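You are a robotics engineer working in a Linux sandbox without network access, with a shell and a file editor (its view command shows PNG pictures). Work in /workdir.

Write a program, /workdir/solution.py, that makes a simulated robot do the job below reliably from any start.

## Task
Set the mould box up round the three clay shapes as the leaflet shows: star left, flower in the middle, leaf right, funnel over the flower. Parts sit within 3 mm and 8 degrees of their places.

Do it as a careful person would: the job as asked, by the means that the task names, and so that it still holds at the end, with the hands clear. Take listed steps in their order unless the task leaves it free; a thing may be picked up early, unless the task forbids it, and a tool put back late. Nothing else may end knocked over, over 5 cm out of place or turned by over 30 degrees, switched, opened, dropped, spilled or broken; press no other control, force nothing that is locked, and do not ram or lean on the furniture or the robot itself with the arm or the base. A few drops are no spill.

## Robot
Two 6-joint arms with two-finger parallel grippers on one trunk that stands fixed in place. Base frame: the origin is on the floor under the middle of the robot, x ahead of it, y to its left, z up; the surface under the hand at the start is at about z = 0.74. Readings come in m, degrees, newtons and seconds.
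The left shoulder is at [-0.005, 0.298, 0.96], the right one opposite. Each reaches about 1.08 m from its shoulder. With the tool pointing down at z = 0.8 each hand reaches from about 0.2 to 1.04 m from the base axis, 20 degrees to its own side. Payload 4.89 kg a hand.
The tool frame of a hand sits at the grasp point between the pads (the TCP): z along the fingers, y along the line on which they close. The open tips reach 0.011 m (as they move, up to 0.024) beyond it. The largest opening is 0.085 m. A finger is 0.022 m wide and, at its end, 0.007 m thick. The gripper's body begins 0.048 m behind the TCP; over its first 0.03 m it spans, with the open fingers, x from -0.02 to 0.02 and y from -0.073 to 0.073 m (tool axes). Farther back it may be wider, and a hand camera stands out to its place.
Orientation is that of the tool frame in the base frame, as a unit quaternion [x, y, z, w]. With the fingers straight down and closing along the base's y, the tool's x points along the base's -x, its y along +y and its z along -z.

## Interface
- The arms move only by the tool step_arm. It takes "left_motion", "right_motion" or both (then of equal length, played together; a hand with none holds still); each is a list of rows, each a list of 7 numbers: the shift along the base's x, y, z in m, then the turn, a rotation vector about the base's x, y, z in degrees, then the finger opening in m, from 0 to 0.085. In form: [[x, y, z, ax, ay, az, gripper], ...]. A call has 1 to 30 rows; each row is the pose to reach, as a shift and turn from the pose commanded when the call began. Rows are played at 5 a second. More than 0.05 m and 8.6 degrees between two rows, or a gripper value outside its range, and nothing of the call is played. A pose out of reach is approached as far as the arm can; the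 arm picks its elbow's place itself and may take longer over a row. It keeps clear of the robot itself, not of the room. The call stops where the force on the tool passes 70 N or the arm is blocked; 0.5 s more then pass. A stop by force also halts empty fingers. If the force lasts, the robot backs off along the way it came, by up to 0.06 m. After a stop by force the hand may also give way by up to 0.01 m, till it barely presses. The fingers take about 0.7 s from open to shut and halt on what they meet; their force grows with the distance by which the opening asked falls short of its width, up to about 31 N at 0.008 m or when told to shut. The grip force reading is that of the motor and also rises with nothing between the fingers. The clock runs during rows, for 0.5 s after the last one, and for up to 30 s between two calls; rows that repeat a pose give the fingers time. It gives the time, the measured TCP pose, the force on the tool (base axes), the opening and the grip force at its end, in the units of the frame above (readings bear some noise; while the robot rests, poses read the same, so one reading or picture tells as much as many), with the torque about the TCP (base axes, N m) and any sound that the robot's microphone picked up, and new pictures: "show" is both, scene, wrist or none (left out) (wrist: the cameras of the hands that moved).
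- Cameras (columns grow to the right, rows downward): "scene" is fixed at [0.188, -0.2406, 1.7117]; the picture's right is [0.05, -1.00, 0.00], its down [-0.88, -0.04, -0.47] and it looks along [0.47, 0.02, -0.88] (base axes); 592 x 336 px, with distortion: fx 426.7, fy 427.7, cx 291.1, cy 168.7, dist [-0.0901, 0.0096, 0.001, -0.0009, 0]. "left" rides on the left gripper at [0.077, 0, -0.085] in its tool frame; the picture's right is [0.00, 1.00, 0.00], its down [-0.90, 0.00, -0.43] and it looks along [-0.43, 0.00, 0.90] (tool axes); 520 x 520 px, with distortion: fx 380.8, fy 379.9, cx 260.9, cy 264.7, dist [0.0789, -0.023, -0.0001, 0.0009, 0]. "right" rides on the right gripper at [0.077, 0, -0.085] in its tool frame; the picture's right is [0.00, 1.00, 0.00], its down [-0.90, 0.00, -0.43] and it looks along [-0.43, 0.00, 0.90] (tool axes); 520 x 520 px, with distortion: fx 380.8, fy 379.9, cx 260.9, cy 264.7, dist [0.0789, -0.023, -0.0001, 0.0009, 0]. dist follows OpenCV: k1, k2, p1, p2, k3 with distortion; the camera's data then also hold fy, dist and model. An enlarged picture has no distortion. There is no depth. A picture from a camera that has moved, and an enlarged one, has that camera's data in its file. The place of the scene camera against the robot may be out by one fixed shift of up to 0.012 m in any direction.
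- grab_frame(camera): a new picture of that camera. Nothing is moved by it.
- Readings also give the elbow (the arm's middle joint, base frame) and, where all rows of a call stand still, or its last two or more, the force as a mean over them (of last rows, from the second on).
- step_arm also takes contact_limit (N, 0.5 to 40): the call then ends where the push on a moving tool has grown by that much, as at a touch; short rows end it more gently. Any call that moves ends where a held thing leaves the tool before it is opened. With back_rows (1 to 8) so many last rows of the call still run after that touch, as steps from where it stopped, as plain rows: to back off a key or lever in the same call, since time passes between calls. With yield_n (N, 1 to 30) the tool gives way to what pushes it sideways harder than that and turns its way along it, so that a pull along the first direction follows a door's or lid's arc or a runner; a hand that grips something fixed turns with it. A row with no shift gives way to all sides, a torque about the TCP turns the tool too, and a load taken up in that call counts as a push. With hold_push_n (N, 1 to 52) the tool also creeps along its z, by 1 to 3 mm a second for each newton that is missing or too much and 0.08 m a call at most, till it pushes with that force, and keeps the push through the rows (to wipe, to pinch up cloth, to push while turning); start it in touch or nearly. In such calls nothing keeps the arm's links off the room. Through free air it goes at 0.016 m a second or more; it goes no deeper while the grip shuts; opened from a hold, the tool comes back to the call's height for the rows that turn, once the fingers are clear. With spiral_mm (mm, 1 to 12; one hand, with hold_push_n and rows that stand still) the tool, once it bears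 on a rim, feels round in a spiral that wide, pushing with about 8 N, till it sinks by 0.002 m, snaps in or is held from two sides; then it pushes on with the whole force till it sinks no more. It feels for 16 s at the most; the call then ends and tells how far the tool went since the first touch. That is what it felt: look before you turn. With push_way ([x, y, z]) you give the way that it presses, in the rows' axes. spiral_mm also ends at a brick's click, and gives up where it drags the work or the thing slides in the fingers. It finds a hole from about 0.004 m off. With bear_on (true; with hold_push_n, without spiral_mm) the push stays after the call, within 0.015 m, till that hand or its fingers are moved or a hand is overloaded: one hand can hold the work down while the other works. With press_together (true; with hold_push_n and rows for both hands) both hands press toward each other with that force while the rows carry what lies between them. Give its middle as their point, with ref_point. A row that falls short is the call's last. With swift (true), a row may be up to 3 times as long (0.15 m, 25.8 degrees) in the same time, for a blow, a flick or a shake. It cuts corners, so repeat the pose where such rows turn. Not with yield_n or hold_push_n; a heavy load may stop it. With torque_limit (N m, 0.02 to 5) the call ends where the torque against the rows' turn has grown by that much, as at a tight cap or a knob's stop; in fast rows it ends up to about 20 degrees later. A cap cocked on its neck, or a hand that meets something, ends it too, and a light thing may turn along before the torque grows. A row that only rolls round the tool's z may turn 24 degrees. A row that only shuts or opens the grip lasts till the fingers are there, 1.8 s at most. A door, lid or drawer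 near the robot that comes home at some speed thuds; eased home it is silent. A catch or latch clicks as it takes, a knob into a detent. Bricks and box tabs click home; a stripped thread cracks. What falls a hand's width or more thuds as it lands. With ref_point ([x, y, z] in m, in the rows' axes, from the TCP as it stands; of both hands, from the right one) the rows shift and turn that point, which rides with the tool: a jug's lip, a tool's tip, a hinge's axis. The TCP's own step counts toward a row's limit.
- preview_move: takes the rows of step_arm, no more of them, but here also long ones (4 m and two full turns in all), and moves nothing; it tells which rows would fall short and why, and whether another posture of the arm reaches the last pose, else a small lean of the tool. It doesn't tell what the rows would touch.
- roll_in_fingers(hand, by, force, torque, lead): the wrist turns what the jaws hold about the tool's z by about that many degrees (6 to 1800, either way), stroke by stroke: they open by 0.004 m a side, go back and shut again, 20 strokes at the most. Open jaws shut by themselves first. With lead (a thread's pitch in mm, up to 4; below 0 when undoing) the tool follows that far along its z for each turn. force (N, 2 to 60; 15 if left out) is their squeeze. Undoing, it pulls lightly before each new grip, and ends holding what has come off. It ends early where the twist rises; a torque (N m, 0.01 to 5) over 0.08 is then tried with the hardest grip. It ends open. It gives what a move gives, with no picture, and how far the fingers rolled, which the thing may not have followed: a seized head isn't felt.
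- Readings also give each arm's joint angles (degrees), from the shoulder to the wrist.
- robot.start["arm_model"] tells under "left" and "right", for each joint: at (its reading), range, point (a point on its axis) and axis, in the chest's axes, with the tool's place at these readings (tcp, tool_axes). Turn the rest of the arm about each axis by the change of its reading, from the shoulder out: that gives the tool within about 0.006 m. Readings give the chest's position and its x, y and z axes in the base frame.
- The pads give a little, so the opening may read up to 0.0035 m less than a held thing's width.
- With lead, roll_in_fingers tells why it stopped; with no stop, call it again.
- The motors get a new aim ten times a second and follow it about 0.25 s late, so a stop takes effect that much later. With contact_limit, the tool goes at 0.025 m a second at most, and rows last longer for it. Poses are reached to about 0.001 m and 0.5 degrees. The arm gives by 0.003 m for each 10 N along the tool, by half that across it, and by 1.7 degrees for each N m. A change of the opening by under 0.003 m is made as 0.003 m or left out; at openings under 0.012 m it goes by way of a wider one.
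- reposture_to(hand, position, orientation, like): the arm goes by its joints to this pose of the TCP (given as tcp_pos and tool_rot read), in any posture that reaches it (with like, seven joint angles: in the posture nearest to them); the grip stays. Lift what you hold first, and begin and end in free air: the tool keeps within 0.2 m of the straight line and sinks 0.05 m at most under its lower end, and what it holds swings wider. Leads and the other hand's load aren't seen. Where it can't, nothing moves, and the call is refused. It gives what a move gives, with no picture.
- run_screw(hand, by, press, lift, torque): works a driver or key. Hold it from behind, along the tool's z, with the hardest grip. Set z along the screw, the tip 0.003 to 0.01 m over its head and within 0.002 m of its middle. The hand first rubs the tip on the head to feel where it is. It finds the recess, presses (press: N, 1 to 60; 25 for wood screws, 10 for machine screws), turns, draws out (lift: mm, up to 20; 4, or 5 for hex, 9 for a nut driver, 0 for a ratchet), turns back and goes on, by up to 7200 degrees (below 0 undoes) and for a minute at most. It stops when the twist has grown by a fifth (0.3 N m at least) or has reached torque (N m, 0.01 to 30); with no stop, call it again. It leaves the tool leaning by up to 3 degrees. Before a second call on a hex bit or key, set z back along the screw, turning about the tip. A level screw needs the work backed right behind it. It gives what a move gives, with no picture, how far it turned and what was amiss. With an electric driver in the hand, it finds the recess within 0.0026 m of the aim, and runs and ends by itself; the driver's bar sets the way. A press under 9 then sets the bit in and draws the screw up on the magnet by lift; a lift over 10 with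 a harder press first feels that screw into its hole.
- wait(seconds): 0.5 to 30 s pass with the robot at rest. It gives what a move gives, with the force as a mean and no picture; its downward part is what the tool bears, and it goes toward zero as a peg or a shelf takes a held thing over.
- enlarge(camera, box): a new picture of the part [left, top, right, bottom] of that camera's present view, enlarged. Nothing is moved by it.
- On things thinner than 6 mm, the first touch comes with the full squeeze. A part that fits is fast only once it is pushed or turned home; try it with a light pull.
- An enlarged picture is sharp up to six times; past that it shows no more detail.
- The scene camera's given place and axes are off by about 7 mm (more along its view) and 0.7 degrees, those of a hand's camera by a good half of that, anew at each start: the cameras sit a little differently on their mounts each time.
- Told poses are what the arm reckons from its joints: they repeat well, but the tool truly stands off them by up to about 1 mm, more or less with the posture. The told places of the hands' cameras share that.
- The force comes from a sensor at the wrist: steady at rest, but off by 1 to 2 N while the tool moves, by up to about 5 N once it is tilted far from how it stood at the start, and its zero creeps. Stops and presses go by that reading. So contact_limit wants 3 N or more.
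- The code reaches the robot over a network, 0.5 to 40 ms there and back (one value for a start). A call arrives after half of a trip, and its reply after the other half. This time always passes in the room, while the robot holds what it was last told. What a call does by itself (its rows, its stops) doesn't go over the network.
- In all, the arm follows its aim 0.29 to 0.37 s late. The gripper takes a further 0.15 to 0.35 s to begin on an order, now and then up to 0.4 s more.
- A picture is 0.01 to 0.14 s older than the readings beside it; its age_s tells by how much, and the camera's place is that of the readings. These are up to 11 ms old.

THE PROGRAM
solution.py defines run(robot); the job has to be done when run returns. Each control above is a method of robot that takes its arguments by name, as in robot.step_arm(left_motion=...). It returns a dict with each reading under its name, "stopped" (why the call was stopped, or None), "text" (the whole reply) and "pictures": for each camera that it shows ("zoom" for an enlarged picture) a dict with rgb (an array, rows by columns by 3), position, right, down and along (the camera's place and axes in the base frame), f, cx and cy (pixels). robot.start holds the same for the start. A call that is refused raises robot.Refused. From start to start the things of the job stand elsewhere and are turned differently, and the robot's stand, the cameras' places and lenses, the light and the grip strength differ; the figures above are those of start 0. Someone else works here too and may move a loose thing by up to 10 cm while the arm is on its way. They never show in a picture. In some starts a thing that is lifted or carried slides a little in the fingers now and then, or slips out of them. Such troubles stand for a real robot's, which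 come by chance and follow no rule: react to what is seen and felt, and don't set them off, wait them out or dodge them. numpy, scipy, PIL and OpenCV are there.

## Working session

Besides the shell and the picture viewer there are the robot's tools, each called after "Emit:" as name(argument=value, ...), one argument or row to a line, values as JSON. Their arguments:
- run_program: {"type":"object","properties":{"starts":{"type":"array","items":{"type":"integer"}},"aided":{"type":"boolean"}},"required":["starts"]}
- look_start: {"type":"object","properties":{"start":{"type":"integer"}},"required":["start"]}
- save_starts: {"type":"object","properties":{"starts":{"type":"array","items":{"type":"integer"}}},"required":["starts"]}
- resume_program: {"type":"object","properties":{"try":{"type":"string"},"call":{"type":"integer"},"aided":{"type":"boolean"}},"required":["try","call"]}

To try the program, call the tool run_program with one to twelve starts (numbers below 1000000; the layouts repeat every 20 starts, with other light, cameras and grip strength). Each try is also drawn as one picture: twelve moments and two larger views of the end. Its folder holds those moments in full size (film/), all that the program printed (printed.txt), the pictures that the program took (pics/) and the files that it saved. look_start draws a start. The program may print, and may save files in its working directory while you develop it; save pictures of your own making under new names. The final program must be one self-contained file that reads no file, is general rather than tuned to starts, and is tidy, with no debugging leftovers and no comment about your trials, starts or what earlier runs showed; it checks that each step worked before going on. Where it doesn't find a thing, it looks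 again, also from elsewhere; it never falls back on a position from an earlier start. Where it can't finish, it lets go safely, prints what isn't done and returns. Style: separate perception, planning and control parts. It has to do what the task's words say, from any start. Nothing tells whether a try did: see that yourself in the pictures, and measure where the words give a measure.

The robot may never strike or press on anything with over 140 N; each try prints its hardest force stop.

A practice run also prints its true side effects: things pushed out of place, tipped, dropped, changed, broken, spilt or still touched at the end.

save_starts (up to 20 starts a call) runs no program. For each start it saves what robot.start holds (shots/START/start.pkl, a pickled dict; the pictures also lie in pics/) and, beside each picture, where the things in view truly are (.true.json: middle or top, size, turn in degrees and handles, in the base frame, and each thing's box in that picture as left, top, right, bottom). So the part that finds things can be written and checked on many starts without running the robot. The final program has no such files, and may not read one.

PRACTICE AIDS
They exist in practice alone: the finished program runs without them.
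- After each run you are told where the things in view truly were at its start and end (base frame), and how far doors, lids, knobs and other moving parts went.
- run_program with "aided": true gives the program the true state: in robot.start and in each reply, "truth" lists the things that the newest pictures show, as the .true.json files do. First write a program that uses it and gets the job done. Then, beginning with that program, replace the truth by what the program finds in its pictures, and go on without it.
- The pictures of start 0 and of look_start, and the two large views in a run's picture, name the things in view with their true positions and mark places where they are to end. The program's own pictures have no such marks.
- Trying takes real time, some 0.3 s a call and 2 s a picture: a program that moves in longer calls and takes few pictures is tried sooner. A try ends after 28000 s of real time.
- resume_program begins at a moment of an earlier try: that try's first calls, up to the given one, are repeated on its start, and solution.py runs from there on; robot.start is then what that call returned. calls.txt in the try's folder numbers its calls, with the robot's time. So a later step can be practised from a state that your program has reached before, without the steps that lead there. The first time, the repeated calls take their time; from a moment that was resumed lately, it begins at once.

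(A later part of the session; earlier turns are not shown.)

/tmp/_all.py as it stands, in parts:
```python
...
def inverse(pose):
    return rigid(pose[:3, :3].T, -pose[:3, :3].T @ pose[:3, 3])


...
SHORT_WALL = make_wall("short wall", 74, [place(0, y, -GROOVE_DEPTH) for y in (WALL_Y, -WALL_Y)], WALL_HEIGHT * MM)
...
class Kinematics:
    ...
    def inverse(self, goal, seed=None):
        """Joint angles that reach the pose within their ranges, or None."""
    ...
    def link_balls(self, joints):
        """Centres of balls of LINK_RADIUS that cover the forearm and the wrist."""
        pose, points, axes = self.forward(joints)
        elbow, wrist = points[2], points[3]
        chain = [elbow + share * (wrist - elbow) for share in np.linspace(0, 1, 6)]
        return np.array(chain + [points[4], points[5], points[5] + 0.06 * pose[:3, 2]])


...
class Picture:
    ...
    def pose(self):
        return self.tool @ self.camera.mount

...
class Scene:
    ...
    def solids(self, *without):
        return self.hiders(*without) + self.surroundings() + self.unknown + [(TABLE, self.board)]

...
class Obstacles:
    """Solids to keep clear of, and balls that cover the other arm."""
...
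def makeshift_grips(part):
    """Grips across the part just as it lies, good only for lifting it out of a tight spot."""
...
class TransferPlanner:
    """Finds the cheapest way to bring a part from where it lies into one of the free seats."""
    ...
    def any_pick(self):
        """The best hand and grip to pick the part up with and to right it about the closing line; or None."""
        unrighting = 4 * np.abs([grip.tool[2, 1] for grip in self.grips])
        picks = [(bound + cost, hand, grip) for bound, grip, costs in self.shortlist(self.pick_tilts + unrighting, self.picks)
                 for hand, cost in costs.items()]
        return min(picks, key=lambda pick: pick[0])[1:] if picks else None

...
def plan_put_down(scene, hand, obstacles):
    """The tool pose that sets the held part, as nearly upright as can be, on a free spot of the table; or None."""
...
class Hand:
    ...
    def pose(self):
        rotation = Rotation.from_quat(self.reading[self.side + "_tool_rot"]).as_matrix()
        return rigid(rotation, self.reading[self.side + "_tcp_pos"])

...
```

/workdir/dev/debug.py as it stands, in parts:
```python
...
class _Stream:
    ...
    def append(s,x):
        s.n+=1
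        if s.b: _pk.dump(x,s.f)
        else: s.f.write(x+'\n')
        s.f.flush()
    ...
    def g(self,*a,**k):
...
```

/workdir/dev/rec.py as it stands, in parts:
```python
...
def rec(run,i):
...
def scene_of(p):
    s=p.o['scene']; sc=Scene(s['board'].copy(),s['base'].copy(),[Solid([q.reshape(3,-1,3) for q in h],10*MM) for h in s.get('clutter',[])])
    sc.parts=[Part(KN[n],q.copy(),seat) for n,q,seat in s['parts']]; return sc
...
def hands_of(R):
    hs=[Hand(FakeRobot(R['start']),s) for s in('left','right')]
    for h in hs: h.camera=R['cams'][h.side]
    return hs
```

```bash
cd /workdir; tail -22 runs/016_start36/log.txt | cut -c1-260; cat src/09_paths.py src/11_hand.py
```

```text
[2189s cpu181]    fit 717 short wall pics [344, 342] sup 0.25/1.00 n249 d [ 1.8 -0.5 -0.1] [-0.   2.1 -0.1]
[2189s cpu181]    fit 718 long wall pics [342] sup 0.08/1.00 n209 d [-0.3  8.4 -0. ] [-0.2 -0.7 -0. ]
[2189s cpu181]    fit 719 short wall pics [342] sup 0.17/1.00 n87 d [ 0.1 -1.3  0.1] [ 0.1 -1.3 -0.1]
[2189s cpu182]    fit 720 long wall pics [342] sup 0.09/1.00 n239 d [-1.2 -1.1 -0.1] [-0.3 -2.   0.3]
[2189s cpu182]    fit 721 short wall pics [342] sup 0.19/1.00 n130 d [-1.1  2.  -0.1] [-0.1 -2.1 -0.1]
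[2204s cpu184]    search 722 short wall [802. 163. 758.] pics [350, 351] sup 0.96/1.00 [834.7 180.5 755. ] t90.7 y-86.0
[2204s cpu184] survey [('long wall', 0, 719, -29, 788, 0), ('short wall', 0, 678, 39, 788, 0), ('stud', 1, 704, -8, 776, 0), ('clip', None, 799, -213, 760, 1), ('clip', None, 674, -246, 761, 1), ('clip', None, 635, -182, 760, 1), ('clip', None, 635, 101, 761, 
[2211s cpu184]    fit 723 short wall pics [352, 353] sup 0.97/1.00 n392 d [-0.2  0.2  0.2] [-0.3  0.1 -0.1]
[2211s cpu184] measured left short wall [808.5 178.8 755. ] [834.4 180.6 755.2] t90.5 y-86.1
[2211s cpu187] PLAN short wall None
[2211s cpu188] ANYPICK left w 74.8 room 9 cost 5.3 tilt 0
[2217s cpu188]    fit 724 short wall pics [354] sup 0.98/1.00 n164 d [-0.4 -1.   0.7] [-0. -0.  0.]
[2217s cpu188]    fit 725 short wall pics [354] sup 0.99/1.00 n168 d [ 0.6 -0.  -0.3] [-0.3 -0.1 -0.1]
[2217s cpu188]    fit 726 short wall pics [354] sup 0.98/1.00 n168 d [ 0.  0. -0.] [-0.3 -0.1 -0.1]
[2220s cpu188]   creep  err [-0.13  0.06  0.22] 0.20 F [-0.2 -0.7 -0.8] call 947
[2222s cpu188]   creep  err [-0.34  0.12 -0.28] 0.20 F [-0.4 -0.6 -1.2] call 948
[2224s cpu188]  shut 74.9 vs 74.8
[2226s cpu188] TROUBLE in advance/mount no grip brings the short wall from there into its place
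[2240s cpu189] TEXT left hand out of reach, approached as far as the arm can: row 15 (row 15: the arm would meet the robot's body; short by 0.003 m and 0.0 degrees)
[2240s cpu189]   creep  err [ 0.01 -0.15 19.98] 0.26 F [-1.4  0.  -1.6] call 953
[2244s cpu189] TROUBLE in free_hands/put_down the left hand fell short of its goal
[2252s cpu189] end maxrss MB 456
# =============================================================================================
# Planning: clearance, paths and viewpoints
# =============================================================================================

TRAVEL_GAP = 14 * MM


class Trouble(Exception):
    """A step did not work; the message tells what was seen or felt."""


class Obstacles:
    """Solids to keep clear of, and balls that cover the other arm."""

    def __init__(self, solids, balls=()):
        self.balls, self.items = np.reshape(balls, (-1, 3)), []
        for solid, pose in solids:
            corners = apply(pose, solid.corners)
            self.items.append((solid, inverse(pose), apply(pose, solid.points), corners.min(0), corners.max(0)))

    def gap(self, solid, pose, limit):
        """The least distance between the solid in that pose and the obstacles, up to the limit."""
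        def within(points, low, high):
            return points[np.all((points > low - limit) & (points < high + limit), axis=1)]

        points, back, gap = apply(pose, solid.points), inverse(pose), limit
        low, high = points.min(0), points.max(0)
        for other, other_back, other_points, other_low, other_high in self.items:
            if np.all(other_low < high + limit) and np.all(other_high > low - limit):
                for body, to_body, near in ((other, other_back, within(points, other_low, other_high)),
                                            (solid, back, within(other_points, low, high))):
                    gap = min(gap, body.depth(apply(to_body, near)).min()) if len(near) else gap
        if len(self.balls):
            gap = min(gap, solid.depth(apply(back, self.balls)).min() - LINK_RADIUS)
        return gap

    def point_gaps(self, points, limit):
        """The distance of each point from the solids, up to the limit."""
        gaps = np.full(points.shape[:-1], limit)
        for solid, back, _, low, high in self.items:
            near = np.all((points > low - limit) & (points < high + limit), axis=-1)
            if near.any():
                gaps[near] = np.minimum(gaps[near], solid.depth(apply(back, points[near])))
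        return gaps

    def arm_is_clear(self, kinematics, joints):
        balls = kinematics.link_balls(joints)
        apart = np.linalg.norm(balls[:, None] - self.balls, axis=2).min(initial=np.inf) > 2 * LINK_RADIUS
        return apart and all(solid.depth(apply(back, balls)).min() > LINK_RADIUS for solid, back, *_ in self.items)

    def joints_for(self, kinematics, pose, seed=None):
        """Joint angles that reach the pose with the arm clear, or None."""
        joints = kinematics.inverse(pose, seed)
        return joints if joints is not None and self.arm_is_clear(kinematics, joints) else None


def backed_off(tool, length):
    return tool @ flat_pose(0, 0, -length)


def plan_travel(hand, goal, obstacles):
    """Waypoints that rise as far as is needed, cross over, and come down to the goal."""
    kinematics, start = hand.kinematics, hand.aim
    bodies = [(gripper_at(hand.opening), np.eye(4))] + ([(hand.load.kind.solid, hand.held)] if hand.load else [])

    def crossing(ends, first, last, straight):
        count = int(np.ceil(max(distance(*ends) / 0.025, np.abs(last - first).max() / 8, 1)))
        path, joints = [], first
        for share in np.linspace(0, 1, count + 1):
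            blend = first + share * (last - first)
            pose = kinematics.forward(blend)[0]
            if straight:
                pose = rigid(pose[:3, :3], between(*ends, share)[:3, 3])
            before, joints = joints, obstacles.joints_for(kinematics, pose, blend)
            if joints is None or np.abs(joints - before)[:5].max() > 20:
                return None
            if any(obstacles.gap(solid, pose @ offset, TRAVEL_GAP) < TRAVEL_GAP for solid, offset in bodies):
                return None
            path.append(pose)
        return path[1:-1]

    for straight in (True, False):
        for level in min(start[2, 3], goal[2, 3]) + np.arange(0, 0.4, 0.015):
            ends = [shifted(pose, UP * max(0, level - pose[2, 3])) for pose in (start, goal)]
            first, last = kinematics.inverse(ends[0], hand.joints), kinematics.inverse(ends[1])
            if first is not None and last is not None:
                path = crossing(ends, first, last, straight)
                if path is not None:
                    rises, sinks = (distance(end, pose) > 1 * MM for end, pose in zip(ends, (start, goal)))
                    return [ends[0]] * 2 * rises + path + [ends[1]] * 2 * sinks + [goal]
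    raise Trouble(f"no clear path for the {hand.side} hand to {goal[:3, 3].round(3)}")


def view_direction(heading, slant):
    return spin("z", heading) @ spin("y", -slant) @ -UP


def view_pose(camera, point, span, heading, slant):
    """The tool pose that looks at the point from span away, slant degrees off the vertical."""
    along = camera.mount[:3, 2]
    rotation = spin("z", heading) @ spin("y", np.degrees(np.arctan2(-along[0], along[2])) - slant) @ TOOL_DOWN
    return rigid(rotation, point - rotation @ (span * along + camera.mount[:3, 3]))


def plan_view(hand, obstacles, point, span, heading, slants, targets=(), hiders=(), earlier=()):
    """The pose nearest to the wished heading and first slant from which the hand sees most of the
    target points, and from another side than the earlier pictures; None if there is none."""
    options = []
    for turn, (rank, slant) in itertools.product(range(-180, 180, 20), enumerate(slants)):
        direction = view_direction(heading + turn, slant)
        alike = max([direction @ unit(point - picture.pose[:3, 3]) for picture in earlier] + [0.78])
        covered = hidden(np.reshape(targets, (-1, 3)), point - span * direction, hiders)
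        cost = abs(turn) / 120 + 0.3 * rank + 12 * (alike - 0.78) + 8 * covered.sum() / max(len(covered), 1)
        options += [(cost + extra, span * factor, heading + turn, slant) for factor, extra in ((1, 0), (1.25, 0.7))]
    for _, *view in sorted(options):
        pose = view_pose(hand.camera, point, *view)
        if obstacles.gap(gripper_at(hand.opening), pose, TRAVEL_GAP) >= TRAVEL_GAP:
            if obstacles.joints_for(hand.kinematics, pose) is not None:
                return pose
    return None
# =============================================================================================
# Control: one arm with its gripper and camera
# =============================================================================================

TOUCH = 4.5     # N


class Hand:
    def __init__(self, robot, side):
        self.robot, self.side = robot, side
        self.kinematics = Kinematics(robot.start, side)
        self.camera = Camera(robot.start, side)
        self.reading = robot.start
        self.aim, self.opening = self.pose, min(WIDEST, self.width)
        self.load = self.held = None        # the part in the fingers, and its pose in the tool frame
        self.rest = rigid(TOOL_DOWN, (0.42, 0.55 if side == "left" else -0.55, 1.07))

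    @property
    def pose(self):
        rotation = Rotation.from_quat(self.reading[self.side + "_tool_rot"]).as_matrix()
        return rigid(rotation, self.reading[self.side + "_tcp_pos"])

    @property
    def joints(self):
        return np.array(self.reading[self.side + "_joint angles"], float)[self.kinematics.used]

    @property
    def width(self):
        return float(self.reading[self.side + "_width"])

    def has_lost_load(self):
        return self.load is not None and self.width < self.opening - 3.5 * MM

    def heading_to(self, point):
        """The direction (degrees) in which the arm points when it reaches for the point."""
        x, y, _ = point - self.kinematics.points[0]
        return float(np.degrees(np.arctan2(y, x)))

    def play(self, poses, **options):
        """Plays poses as rows; returns why the robot stopped early, or None."""
        poses = list(poses)
        while poses:
            count = 1
            while count < min(30, len(poses)) and angle_between(self.aim, poses[count]) < 160:
                count += 1
            order = 0.0 if self.load else self.opening
            rows = [np.r_[pose[:3, 3] - self.aim[:3, 3], turn_between(self.aim, pose), order].tolist()
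                    for pose in poses[:count]]
            self.reading = self.robot.step_arm(**{self.side + "_motion": rows}, **options)
            self.aim, poses = poses[count - 1], poses[count:]
            if self.reading["stopped"]:
                self.aim = self.pose
                return self.reading["stopped"]
        return None

    def rows_through(self, goals, stride):
        poses, last = [], self.aim
        for goal in goals:
            count = int(np.ceil(max(distance(last, goal) / stride, angle_between(last, goal) / 8.2, 1e-6)))
            poses += [between(last, goal, (k + 1) / count) for k in range(count)]
            last = goal
        return poses

    def move(self, *goals, stride=0.03):
        """Goes along straight lines through the goals in free air, easing into the last one."""
        poses = [self.aim] + self.rows_through(goals, stride)
        stopped = self.play(poses[1:-1] + [between(*poses[-2:], 0.8), poses[-1], poses[-1]])
        if self.has_lost_load():
            raise Trouble(f"the {self.load.kind.name} has left the {self.side} hand")
        if stopped:
            raise Trouble(f"the {self.side} hand was stopped: {stopped}")
        shortfall = distance(self.pose, self.aim) + 2 * MM * angle_between(self.pose, self.aim)
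        if shortfall > 5 * MM:
            self.aim = self.pose
        if shortfall > 20 * MM:
            raise Trouble(f"the {self.side} hand fell short of its goal")

    def creep(self, goal, stride=2.5 * MM, limit=TOUCH):
        """Goes slowly from where the tool reads to the goal; returns whether it touched on the way."""
        self.aim = self.pose
        stopped = self.play(self.rows_through([goal], stride) + [goal], contact_limit=limit)
        if self.has_lost_load():
            raise Trouble(f"the {self.load.kind.name} has left the {self.side} hand")
        return bool(stopped)

    def open(self, opening):
        """Lets go of what is held and sets the fingers to that opening."""
        if self.load or abs(opening - self.width) > 2 * MM:
            self.load, self.held, self.opening = None, None, float(min(opening, WIDEST))
            self.play([self.aim] * 4)

    def shut_on(self, part, grip):
        """Takes hold of the part; its width between the fingers tells whether that worked."""
        self.load, self.held = part, inverse(grip.tool)
        self.play([self.aim] * 5)
        self.opening = self.width
        if abs(self.width - grip.width) > 3 * MM:
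            message = f"the fingers shut to {self.width / MM:.1f} mm on a {part.kind.name} of {grip.width / MM:.1f} mm"
            self.open(max(self.width, grip.width) + PICK_ROOM)
            raise Trouble(message)

    def look(self, point=None, half_width=None):
        """The whole view, or an enlargement that shows half_width round the point."""
        camera = self.camera
        if point is None:
            data = self.robot.grab_frame(camera=self.side)["pictures"][self.side]
        else:
            local = apply(inverse(self.pose @ camera.mount), point)
            local[2] = max(local[2], 0.03)
            half = np.clip(camera.f * half_width / local[2], camera.size.min() / 12, camera.size.min() / 2 - 6)
            middle = np.clip(local[:2] / local[2] * camera.f + camera.centre, half, camera.size - half)
            box = [int(value) for value in np.r_[middle - half, middle + half]]
            data = self.robot.enlarge(camera=self.side, box=box)["pictures"]["zoom"]
        return Picture(data, camera, self.pose[:3, 3], self.width)
```

```bash
cd /workdir; cat src/10_grips.py src/03_robot_model.py
```

```text
# =============================================================================================
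# Planning: grips, and passing a part from hand to hand
# =============================================================================================

PICK_ROOM, RELEASE_ROOM, TIGHT_ROOM = 9 * MM, 7 * MM, 4.5 * MM  # how much wider than the part the fingers open
HOVER = 40 * MM
LEAST_GAP, EASY_GAP = 1.2 * MM, 4 * MM
STEEPEST_TOOL = 62
HANDOVER_COST = 5.0


@dataclass(eq=False)
class Grip:
    tool: np.ndarray    # the tool's pose in the part's frame
    width: float
    cost: float
    room: float = PICK_ROOM


@dataclass
class Transfer:
    """How a part gets into its seat; with two hands they meet with the part in the meeting pose."""
    cost: float
    picker: "Hand"
    pick_grip: Grip
    placer: "Hand"
    place_grip: Grip
    seat: int
    target: np.ndarray  # the part's pose in the base's frame
    meeting: np.ndarray = None


def pad_cover(across, along):
    """The share of a patch's points that lie well inside the pad; along is measured back from its tip."""
    inside = 5 * MM - np.hypot(np.maximum(np.abs(across) - 6 * MM, 0), np.maximum(5 * MM - along, 0))
    return np.mean(np.clip(inside / (3 * MM), 0, 1) * (along < 30 * MM), axis=-1)


@functools.lru_cache(maxsize=None)
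def grips_of(kind):
    """Grips all round each of the part's sites, cheaper the better the pads cover it."""
    depths, offsets = (np.ravel(grid)[:, None] * MM
                       for grid in np.meshgrid([0.5, 2, 3.5, 5, 7, 9], [0, -3, 3, -6, 6, -8.5, 8.5]))
    grips = []
    for site, angle in itertools.product(kind.sites, range(0, 360, 15)):
        middle = np.vstack(site.patches).mean(0)
        z = spin(site.axis, angle) @ (-UP if abs(site.axis[2]) < 0.5 else np.eye(3)[0])
        x = np.cross(site.axis, z)
        cover = np.min([pad_cover((points - middle) @ x - offsets, depths - (points - middle) @ z)
                        for points in site.patches], axis=0)
        costs = site.cost + 3 * (1 - cover) ** 2 + 0.5 * (1 - cover) + (40 * np.abs(offsets) + 5 * depths)[:, 0]
        for k, side in itertools.product(np.flatnonzero(cover > 0.33), (1, -1)):
            origin = middle + x * offsets[k] + z * (depths[k] - tip_reach(site.width))
            grips.append(Grip(rigid(np.stack([side * x, side * site.axis, z], 1), origin), site.width, costs[k]))
    return grips


def makeshift_grips(part):
    """Grips across the part just as it lies, good only for lifting it out of a tight spot."""
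    solid, grips = part.kind.solid, []
    reach = np.linspace(-1, 1, 11) * (2 * MM + 0.85 * solid.radius)
    for heading, lean, roll in itertools.product(range(0, 180, 12), (0, 20, -20, 40, -40), (0, 15, -15)):
        axes = part.pose[:3, :3].T @ spin("z", heading) @ spin("y", lean) @ spin("x", roll) @ TOOL_DOWN
        x, y, z = ((solid.points - solid.centre) @ axes).T
        for offset, depth in itertools.product(reach, z.min() + np.array([4, 7, 9, 11, 14, 18]) * MM):
            between_pads = (np.abs(x - offset) < PAD_HALF_WIDTH) & (z < depth)
            if between_pads.sum() < 10:
                continue
            low, high = y[between_pads].min(), y[between_pads].max()
            touched = [np.c_[x, z][between_pads & (np.abs(y - face) < 0.4 * MM)] for face in (low, high)]
            skew = np.linalg.norm(np.maximum(np.max([points.min(0) for points in touched], axis=0)
                                             - np.min([points.max(0) for points in touched], axis=0), 0))
            cover = min(pad_cover(points[:, 0] - offset, depth - points[:, 1]) for points in touched)
            width = high - low
            if 4 * MM < width < WIDEST - PICK_ROOM and skew < 0.2 * width and cover > 0.3:
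                origin = solid.centre + axes @ [offset, (low + high) / 2, depth - tip_reach(width)]
                cost = 3 + 3 * (1 - cover) + 10 * skew / width + 30 * abs(offset)
                grips += [Grip(rigid(axes * (side, side, 1), origin), width, cost + extra, room)
                          for side in (1, -1) for room, extra in ((PICK_ROOM, 0), (TIGHT_ROOM, 2))]
    return grips


@functools.lru_cache(maxsize=None)
def outer_corners(opening):
    """The corners of the fingers and the camera that are the first to meet something."""
    half, tip = opening / 2 / MM, tip_reach(opening) / MM
    corners = [(x, half + y, tip - z) for x, y, z in ((6, 0, 0), (6, 7, 0), (11, 0, 5), (11, 7, 5), (7.5, 13.5, 5.5),
                                                      (11, 7, 15), (14, 32, 36))]
    corners = [(x * a, y * b, z) for x, y, z in corners for a in (1, -1) for b in (1, -1)]
    return np.array(corners + [(107, 21, -78), (107, -21, -78)]) * MM


def rough_costs(grips, poses, obstacles, room):
    """What each grip costs for leaning the tool when the part is in the poses, which differ only in
    place and heading; infinite where a corner of the gripper meets an obstacle in all of them."""
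    tools = np.array([grip.tool for grip in grips])
    axes = poses[0][2, :3] @ tools[:, :3, :3]
    tilt = np.degrees(np.arccos(np.clip(-axes[:, 2], -1, 1)))
    costs = (tilt / 32) ** 2 + tilt / 60 + 4 * axes[:, 1] ** 2
    left = np.flatnonzero(tilt < STEEPEST_TOOL)
    corners = np.array([outer_corners(round(grip.width + min(room, grip.room), 4)) for grip in grips])
    corners = corners @ tools[:, :3, :3].transpose(0, 2, 1) + tools[:, None, :3, 3]
    clear = np.zeros(len(grips), bool)
    for pose in poses:
        clear[left] = obstacles.point_gaps(apply(pose, corners[left]), EASY_GAP).min(1) >= LEAST_GAP
        left = left[~clear[left]]
    return np.where(clear, costs, np.inf)


def gap_cost(obstacles, stages):
    """What the tightest of the (opening, tool pose) stages costs; infinite if it is too tight."""
    gap = EASY_GAP
    for opening, tool in stages:
        gap = min(gap, obstacles.gap(gripper_at(opening), tool, EASY_GAP))
        if gap < LEAST_GAP:
            return np.inf
    return 1.5 * ((EASY_GAP - gap) / (EASY_GAP - LEAST_GAP)) ** 2


def approach(tool, opening):
    return [(opening, backed_off(tool, share * HOVER)) for share in (0, 0.3, 0.65, 1)]


@functools.lru_cache(maxsize=20000)
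def fits_round(kind, grip):
    """Whether the gripper comes in and shuts without meeting the part anywhere but at the pads."""
    part = Obstacles([(kind.solid, np.eye(4))])
    return (part.gap(gripper_at(grip.width + 2.5 * MM), grip.tool, 1 * MM) > 0.6 * MM
            and gap_cost(part, approach(grip.tool, grip.width + grip.room)) < np.inf)


def reach_cost(hand, obstacles, tool):
    """What it costs the arm to work at that pose; infinite if it cannot come and go there."""
    joints = obstacles.joints_for(hand.kinematics, tool)
    if joints is None or any(hand.kinematics.inverse(pose, joints) is None
                             for pose in (backed_off(tool, HOVER), shifted(tool, 0.09 * UP))):
        return np.inf
    camera_ahead = tool[:3, 0] @ spin("z", hand.heading_to(tool[:3, 3]))[:, 0]
    return 0.1 * (1 + camera_ahead) + (max(0, 60 - joints[2]) / 50) ** 2 + (max(0, abs(joints[4] - 90) - 40) / 40) ** 2


class TransferPlanner:
    """Finds the cheapest way to bring a part from where it lies into one of the free seats."""

    def __init__(self, scene, part, hands, also=(), more_grips=()):
        self.part, self.kind, self.hands, self.base = part, part.kind, hands, scene.base
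        self.round_pick = Obstacles(scene.solids(part))
        self.round_seat = Obstacles(scene.solids(part) + list(also))
        self.targets = [(seat, self.kind.places[seat] @ flat_pose(0, 0, 0, turn))
                        for seat in scene.free_seats(self.kind)[:1 if self.kind in WALLS else None]
                        for turn in self.kind.turns[::4 if len(self.kind.turns) > 2 else 1]]
        self.grips = grips_of(self.kind) + list(more_grips)
        self.grip_costs = np.array([grip.cost for grip in self.grips])
        self.pick_tilts = rough_costs(self.grips, [part.pose], self.round_pick, PICK_ROOM)
        self.place_tilts = rough_costs(self.grips, [scene.base @ target for _, target in self.targets],
                                       self.round_seat, RELEASE_ROOM)

    def picks(self, grip):
        """The cost for each hand that can pick the part up with the grip."""
        tool = self.part.pose @ grip.tool
        stages = [(grip.width, shifted(tool, UP * rise)) for rise in (0, 0.015)]
        cost = gap_cost(self.round_pick, approach(tool, grip.width + grip.room) + stages)
        if cost == np.inf or not fits_round(self.kind, grip):
            return {}
        costs = {hand: cost + reach_cost(hand, self.round_pick, tool) for hand in self.hands}
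        return {hand: cost for hand, cost in costs.items() if cost < np.inf}

    def places(self, grip, hands):
        """The (cost, seat, target) of the best placing for each of the hands that has one."""
        best = {}
        for seat, target in self.targets:
            tool = self.base @ target @ grip.tool
            stages = [(grip.width, shifted(tool, UP * rise)) for rise in (0, 0.012, 0.03)]
            gaps = gap_cost(self.round_seat, stages + approach(tool, grip.width + RELEASE_ROOM))
            for hand in hands if gaps < np.inf and fits_round(self.kind, grip) else ():
                cost = gaps + reach_cost(hand, self.round_seat, tool)
                if cost < best.get(hand, (np.inf,))[0]:
                    best[hand] = cost, seat, target
            hands = [hand for hand in hands if best.get(hand, (np.inf,))[0] > 0.2]
            if not hands:
                break
        return best

    def with_one_hand(self, most):
        bounds, best = self.grip_costs + self.pick_tilts + self.place_tilts, None
        for k in np.argsort(bounds)[:900]:
            if bounds[k] > (best.cost - 0.4 if best else most):
                break
            grip = self.grips[k]
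            picks = {hand: cost for hand, cost in self.picks(grip).items() if not best or bounds[k] + cost < best.cost}
            for hand, (cost, seat, target) in (self.places(grip, picks) if picks else {}).items():
                if bounds[k] + picks[hand] + cost < (best.cost if best else most):
                    best = Transfer(bounds[k] + picks[hand] + cost, hand, grip, hand, grip, seat, target)
        return best

    def shortlist(self, tilts, options_of):
        """The cheapest workable grips, a few of each width and direction, with what options_of gives for them."""
        bounds, found, alike = self.grip_costs + tilts, [], collections.Counter()
        for k in np.argsort(bounds)[:min(3000, np.isfinite(bounds).sum())]:
            grip = self.grips[k]
            direction = (grip.width, *grip.tool[:3, 1:3].round(2).ravel())
            options = len(found) < 70 and alike[grip.width] < 35 and alike[direction] < 3 and options_of(grip)
            if options:
                alike.update([grip.width, direction])
                found.append((bounds[k], grip, options))
        return found

    def with_two_hands(self):
        firsts = self.shortlist(self.pick_tilts, self.picks)
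        seconds = self.shortlist(self.place_tilts, lambda grip: self.places(grip, self.hands))
        transfers = [Transfer(HANDOVER_COST + first + picks[giver] + second + places[taker][0],
                              giver, given, taker, taken, *places[taker][1:])
                     for (first, given, picks), (second, taken, places) in itertools.product(firsts, seconds)
                     for giver, taker in itertools.product(picks, places)
                     if giver is not taker and given.tool[:3, 2] @ taken.tool[:3, 2] < 0.3]
        fitting = (transfer for transfer in sorted(transfers, key=lambda transfer: transfer.cost)
                   if grips_go_together(transfer.pick_grip, transfer.place_grip))
        for transfer in itertools.islice(fitting, 12):
            transfer.meeting = plan_meeting(transfer, self.round_pick, self.base[2, 3] + 0.2)
            if transfer.meeting is not None:
                return transfer
        return None

    def any_pick(self):
        """The best hand and grip to pick the part up with and to right it about the closing line; or None."""
        unrighting = 4 * np.abs([grip.tool[2, 1] for grip in self.grips])
        picks = [(bound + cost, hand, grip) for bound, grip, costs in self.shortlist(self.pick_tilts + unrighting, self.picks)
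                 for hand, cost in costs.items()]
        return min(picks, key=lambda pick: pick[0])[1:] if picks else None

    def cheapest(self):
        """The best transfer, or None."""
        direct = self.with_one_hand(HANDOVER_COST + 8)
        if direct and direct.cost < HANDOVER_COST + 2:
            return direct
        return min(filter(None, (direct, self.with_two_hands())), key=lambda transfer: transfer.cost, default=None)


def grips_go_together(given, taken):
    """Whether one hand can take hold, and the other let go and leave, without the two touching."""
    return all(gap_cost(Obstacles([(gripper_at(still.width), still.tool)]),
                        [(moving.width, moving.tool)] + approach(moving.tool, moving.width + PICK_ROOM)) < 0.6
               for still, moving in ((given, taken), (taken, given)))


def plan_meeting(transfer, obstacles, height):
    """The part's pose in which both arms can hold it with ease, or None."""
    sides = ((transfer.picker, transfer.pick_grip), (transfer.placer, transfer.place_grip))
    angles = list(itertools.product(range(0, 360, 15), range(45, 181, 15), range(0, 360, 30)))
    turns = Rotation.from_euler("ZYZ", angles, degrees=True).as_matrix() @ transfer.pick_grip.tool[:3, :3].T
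    costs = np.zeros(len(turns))
    for hand, grip in sides:
        tools = turns @ grip.tool[:3, :3]
        costs -= tools[:, :, 2] @ unit([0.4, -np.sign(hand.rest[1, 3]), -0.6]) + 0.25 * tools[:, 2, 0]
    best, found = (np.inf, None), 0
    for k, x in itertools.product(np.argsort(costs)[:300], (0.45, 0.55, 0.65)):
        meeting = rigid(turns[k], (x, 0, height))
        cost = costs[k]
        for hand, grip in sides:
            tool = meeting @ grip.tool
            if cost < best[0]:
                far = obstacles.joints_for(hand.kinematics, backed_off(tool, 3 * HOVER))
                cost += np.inf if far is None else reach_cost(hand, obstacles, tool)
        if cost < best[0]:
            best = cost, meeting
        found += best[1] is not None
        if found > 120:
            break
    return best[1]


def plan_put_down(scene, hand, obstacles):
    """The tool pose that sets the held part, as nearly upright as can be, on a free spot of the table; or None."""
    solid = hand.load.kind.solid
    others = Obstacles(scene.part_solids(hand.load) + scene.surroundings())
    spots = [apply(scene.board, [x, y, -BOARD_HEIGHT]) for x in (-0.23, -0.29) for y in np.arange(-0.25, 0.26, 0.05)]
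    spots.sort(key=lambda spot: np.linalg.norm(spot - hand.pose[:3, 3]))
    attitudes = [rigid(spin("y", lean) @ spin("x", roll) @ TOOL_DOWN)
                 for lean in range(-60, 61, 5) for roll in (0, 10, -10, 20, -20)]
    attitudes.sort(key=lambda tool: tilt_of(tool @ hand.held) - 0.3 * tilt_of(tool))
    for attitude, spot, heading in itertools.product(attitudes, spots[:12], (0, 180, 90, -90)):
        tool = flat_pose(0, 0, 0, heading) @ attitude
        corners = apply(tool @ hand.held, solid.corners)
        tool = shifted(tool, spot - np.r_[corners.mean(0)[:2], corners[:, 2].min()])
        stages = approach(tool, hand.opening + PICK_ROOM) + [(hand.opening, tool)]
        if (gap_cost(obstacles, stages) < np.inf and others.gap(solid, tool @ hand.held, 0.04) >= 0.04
                and reach_cost(hand, obstacles, tool) < np.inf):
            return tool
    return None
# =============================================================================================
# Models of the robot: gripper shape and arm kinematics
# =============================================================================================

WIDEST = 0.085
PAD_HALF_WIDTH = 11 * MM
PAD_LENGTH = 37.5 * MM
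TOOL_DOWN = np.diag([-1.0, 1.0, -1.0])


def tip_reach(opening):
    """How far the fingertips reach beyond the TCP; the linkage swings them out as they close."""
    return np.sqrt(0.0575 ** 2 - (opening / 2 - 0.0057) ** 2) - 0.033


def pad_pieces(opening_mm, thickness):
    """The two pads, whose tips have rounded corners."""
    half, tip = opening_mm / 2, tip_reach(opening_mm * MM) / MM
    outline = [(11, tip - 37.5)] + [(6 + 5 * np.cos(a), tip - 5 + 5 * np.sin(a)) for a in np.radians([0, 30, 60, 90])]
    return [loft(*[(rectangle(-x, x, *sorted((side * half, side * (half + thickness)))), z) for x, z in outline])
            for side in (1, -1)]


@functools.lru_cache(maxsize=None)
def gripper_solid(opening_mm, fingers_only=False):
    """The gripper with its camera, in the tool frame; all but the fingers a little oversize."""
    half, tip = opening_mm / 2, tip_reach(opening_mm * MM) / MM
    pieces = pad_pieces(opening_mm, 7)
    for side in (1, -1):
        def finger(x, y0, y1, z0, z1):
            return block(-x, x, *sorted((side * y0, side * y1)), z0, z1)
        pieces += [finger(7.5, half + 6.5, half + 13.5, tip - 40, tip - 5.5),
                   finger(14, half + 1, half + 32, tip - 56, tip - 36),
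                   finger(19.5, 8, max(half + 33, 62), -95, tip - 50)]
    if not fingers_only:
        pieces += [block(-22, 22, -40, 40, -100, -47), turned((46, -165), (46, -86), corners=12),
                   block(40, 107, -21, 21, -126, -78), block(-62, -30, -21, 21, -122, -70)]
    return Solid(pieces, spacing=3 * MM)


def gripper_at(opening, fingers_only=False):
    return gripper_solid(int(round(opening / MM)), fingers_only)


OPEN_PADS = Solid(pad_pieces(85.2, 6.6), spacing=1 * MM)


class Kinematics:
    """Forward and inverse kinematics of one arm, kept to the posture that it starts in."""

    def __init__(self, start, side):
        model = start["arm_model"][side]
        self.used = [i for i, axis in enumerate(model["axis"]) if any(axis)]
        chest = rigid(np.array(start["chest axes"], float).T, start["chest position"])
        self.rest = np.array(model["at"], float)[self.used]
        self.points = apply(chest, np.array(model["point"], float)[self.used])
        self.axes = unit(np.array(model["axis"], float)[self.used] @ chest[:3, :3].T)
        self.tool = chest @ rigid(Rotation.from_matrix(np.array(model["tool_axes"]).T).as_matrix(), model["tcp"])
        self.low, self.high = (np.array(model["range"], float)[self.used] + [4, -4]).T
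        self.low[2] = max(self.low[2], 12)                                 # elbow not stretched
        self.low[4], self.high[4] = 18, min(self.high[4], 162)             # wrist not singular

    def forward(self, joints):
        """The tool's pose, and a point on and the direction of each joint's axis."""
        motion, points, axes = np.eye(4), [], []
        for point, axis, angle in zip(self.points, self.axes, joints - self.rest):
            points.append(apply(motion, point))
            axes.append(motion[:3, :3] @ axis)
            rotation = spin(axis, angle)
            motion = motion @ rigid(rotation, point - rotation @ point)
        return motion @ self.tool, np.array(points), np.array(axes)

    def inverse(self, goal, seed=None):
        """Joint angles that reach the pose within their ranges, or None."""
        joints = np.array(self.rest if seed is None else seed, float)
        for _ in range(40):
            pose, points, axes = self.forward(joints)
            error = np.r_[goal[:3, 3] - pose[:3, 3], 0.3 * cv2.Rodrigues(goal[:3, :3] @ pose[:3, :3].T)[0].ravel()]
            if np.linalg.norm(error) < 0.2 * MM and angle_between(pose, goal) < 1:
                joints[5] = (joints[5] + 180) % 360 - 180
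                return joints if np.all((joints >= self.low) & (joints <= self.high)) else None
            jacobian = np.c_[np.cross(axes, pose[:3, 3] - points), 0.3 * axes].T
            step = np.degrees(np.linalg.solve(jacobian.T @ jacobian + 1e-5 * np.eye(6), jacobian.T @ error))
            joints += step * min(1.0, 25 / (np.abs(step[:5]).max() + 1e-9))
            joints[:5] = np.clip(joints[:5], self.low[:5] - 3, self.high[:5] + 3)
        return None

    def link_balls(self, joints):
        """Centres of balls of LINK_RADIUS that cover the forearm and the wrist."""
        pose, points, axes = self.forward(joints)
        elbow, wrist = points[2], points[3]
        chain = [elbow + share * (wrist - elbow) for share in np.linspace(0, 1, 6)]
        return np.array(chain + [points[4], points[5], points[5] + 0.06 * pose[:3, 2]])


LINK_RADIUS = 0.07
```

```bash
cd /workdir; ls runs/016_start36 | head; tail -8 runs/016_start36/calls.txt | cut -c1-400; grep -l "robot's body" runs/*/log.txt; grep -h "TEXT" runs/01[3456]*/log.txt | sed 's/^\[[^]]*\] //' | cut -c1-110 | sed 's/[0-9.]\+/N/g' | sort | uniq -c | sort -rn | head
```

```text
calls.txt
film
film.png
log.txt
pics
pics.pkl
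printed.txt
rec.pkl
solution.py
950 2226.4 s step_arm
951 2233.3 s step_arm
952 2236.3 s step_arm
953 2240.0 s step_arm
954 2241.8 s step_arm
955 2243.7 s step_arm
956 2250.3 s step_arm
957 2252.2 s step_arm
runs/010_start3/log.txt
runs/010_start4/log.txt
runs/013_start3/log.txt
runs/016_start36/log.txt
      1 TEXT right hand out of reach, approached as far as the arm can: row N (row N: the arm would meet the robot's b
      1 TEXT left hand out of reach, approached as far as the arm can: row N (row N: the arm would meet the robot's 
```

```bash
cd /workdir; grep -B3 -A3 "robot's body" runs/013_start3/log.txt | cut -c1-220; cd dev; cat > k2.py <<'P'
from rec import *
R=rec('016',36); p=R['P'][-1]; sc=scene_of(p); L,Rt=hands_of(R)
part=[q for q in sc.parts if q.kind is SHORT_WALL and q.seat is None][0]
pick=TransferPlanner(sc,part,(L,Rt),more_grips=makeshift_grips(part)).any_pick(); h,g=pick
h.load,h.held,h.opening=part,inverse(g.tool),g.width
t=part.pose@g.tool; h.reading=dict(h.reading); h.reading['left_tcp_pos']=t[:3,3]
ob=Obstacles(sc.solids(part)); tool=plan_put_down(sc,h,ob); print(tool)
j=h.kinematics.inverse(tool); print(j); print(h.kinematics.link_balls(j)); print(h.kinematics.points, h.kinematics.low,h.kinematics.high)
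P
timeout 200 python3 k2.py
```

```text
[228s cpu40]    fit 59 peg pics [39, 40] sup 0.00/0.01 n1 d [0. 0. 0.] [-0. -0. -0.]
[228s cpu40]    fit 60 peg pics [39, 40] sup 0.04/0.04 n3 d [-0.1 -0.6 -0.4] [-0.1  0.1 -0.2]
[228s cpu40]    fit 61 peg pics [39, 40] sup 0.00/0.00 n0 d [0. 0. 0.] [0. 0. 0.]
[232s cpu40] TEXT right hand out of reach, approached as far as the arm can: row 8 (row 8: the arm would meet the robot's body; short by 0.005 m and 2.0 degrees)
[232s cpu40]    fit 62 peg pics [39, 40, 41] sup 0.08/0.34 n40 d [-0.1 -0.5 -0.2] [-0.2  0.1  0. ]
[232s cpu40]    fit 63 peg pics [39, 40, 41] sup 0.16/0.20 n25 d [-0.3  0.2  0.3] [0.  0.  0.1]
[232s cpu40]    fit 64 peg pics [39, 40, 41] sup 0.15/0.30 n36 d [-0.3 -0.   0.2] [-0.1  0.3 -1.2]
[[ 0.5    0.296  0.814  0.441]
 [-0.    -0.94   0.342  0.166]
 [ 0.866 -0.171 -0.47   0.795]
 [ 0.     0.     0.     1.   ]]
[  40.859   49.68   136.36   225.855  142.286 -147.673]
[[0.301 0.203 1.235]
 [0.294 0.208 1.157]
 [0.288 0.213 1.079]
 [0.282 0.219 1.001]
 [0.276 0.224 0.923]
 [0.269 0.23  0.845]
 [0.186 0.133 0.845]
 [0.326 0.117 0.862]
 [0.374 0.138 0.834]]
[[0.06  0.42  0.96 ]
 [0.042 0.283 0.96 ]
 [0.178 0.397 1.368]
 [0.556 0.347 1.277]
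 [0.539 0.221 1.277]
 [0.638 0.207 1.177]] [-166.  -91.   12.  -62.   18. -171.] [166. 108. 160. 269. 162. 171.]
```

```bash
cd /workdir/dev; cat > k3.py <<'P'
from rec import *
out=[]
for f in sorted(glob.glob('/workdir/runs/01[346]_start*')):
    run,i=f.split('/')[-1].split('_start'); R=rec(run,i); H={h.side:h for h in hands_of(R)}
    for p in R['P']:
        k=H[p.o['side']].kinematics; j=k.inverse(p.tool)
        if j is None: continue
        b=k.link_balls(j); b=b[b[:,2]<1.15]
        if len(b): r=np.hypot(b[:,0],b[:,1]); out.append((r.min().round(3),run,i,p.n,p.o['where'][-20:],b[r.argmin()].round(3).tolist()))
out.sort(); print(len(out)); 
for o in out[:14]: print(o)
print([o for o in out if o[1:4]==('013','3',41)])
P
timeout 500 python3 k3.py
```

```text
4931
(np.float64(0.235), '016', '43', 47, 'advance/mount/take', [0.235, 0.013, 0.901])
(np.float64(0.236), '013', '3', 46, 'advance/mount/take', [0.236, 0.012, 0.905])
(np.float64(0.241), '014', '19', 46, 'advance/measure', [0.21, -0.118, 0.95])
(np.float64(0.248), '014', '26', 41, 'advance/measure', [0.143, -0.203, 0.892])
(np.float64(0.251), '014', '32', 41, 'advance/measure', [0.14, -0.208, 0.933])
(np.float64(0.252), '016', '39', 43, 'advance/measure', [0.219, -0.124, 0.949])
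(np.float64(0.262), '014', '24', 45, 'advance/measure', [0.152, -0.214, 0.94])
(np.float64(0.264), '013', '1', 57, 'advance/mount/take', [0.258, -0.056, 0.952])
(np.float64(0.264), '016', '41', 57, 'advance/mount/take', [0.258, -0.053, 0.95])
(np.float64(0.301), '013', '14', 75, 'nd_over/measure_load', [0.238, 0.184, 1.033])
(np.float64(0.302), '013', '14', 43, 'advance/measure', [0.211, -0.216, 0.953])
(np.float64(0.308), '013', '16', 67, 'advance/measure', [0.297, 0.082, 1.075])
(np.float64(0.31), '013', '17', 43, 'advance/measure', [0.203, -0.234, 0.939])
(np.float64(0.311), '013', '7', 45, 'advance/measure', [0.213, -0.227, 0.947])
[(np.float64(0.491), '013', '3', 41, 'advance/measure', [0.251, -0.423, 1.031])]
```

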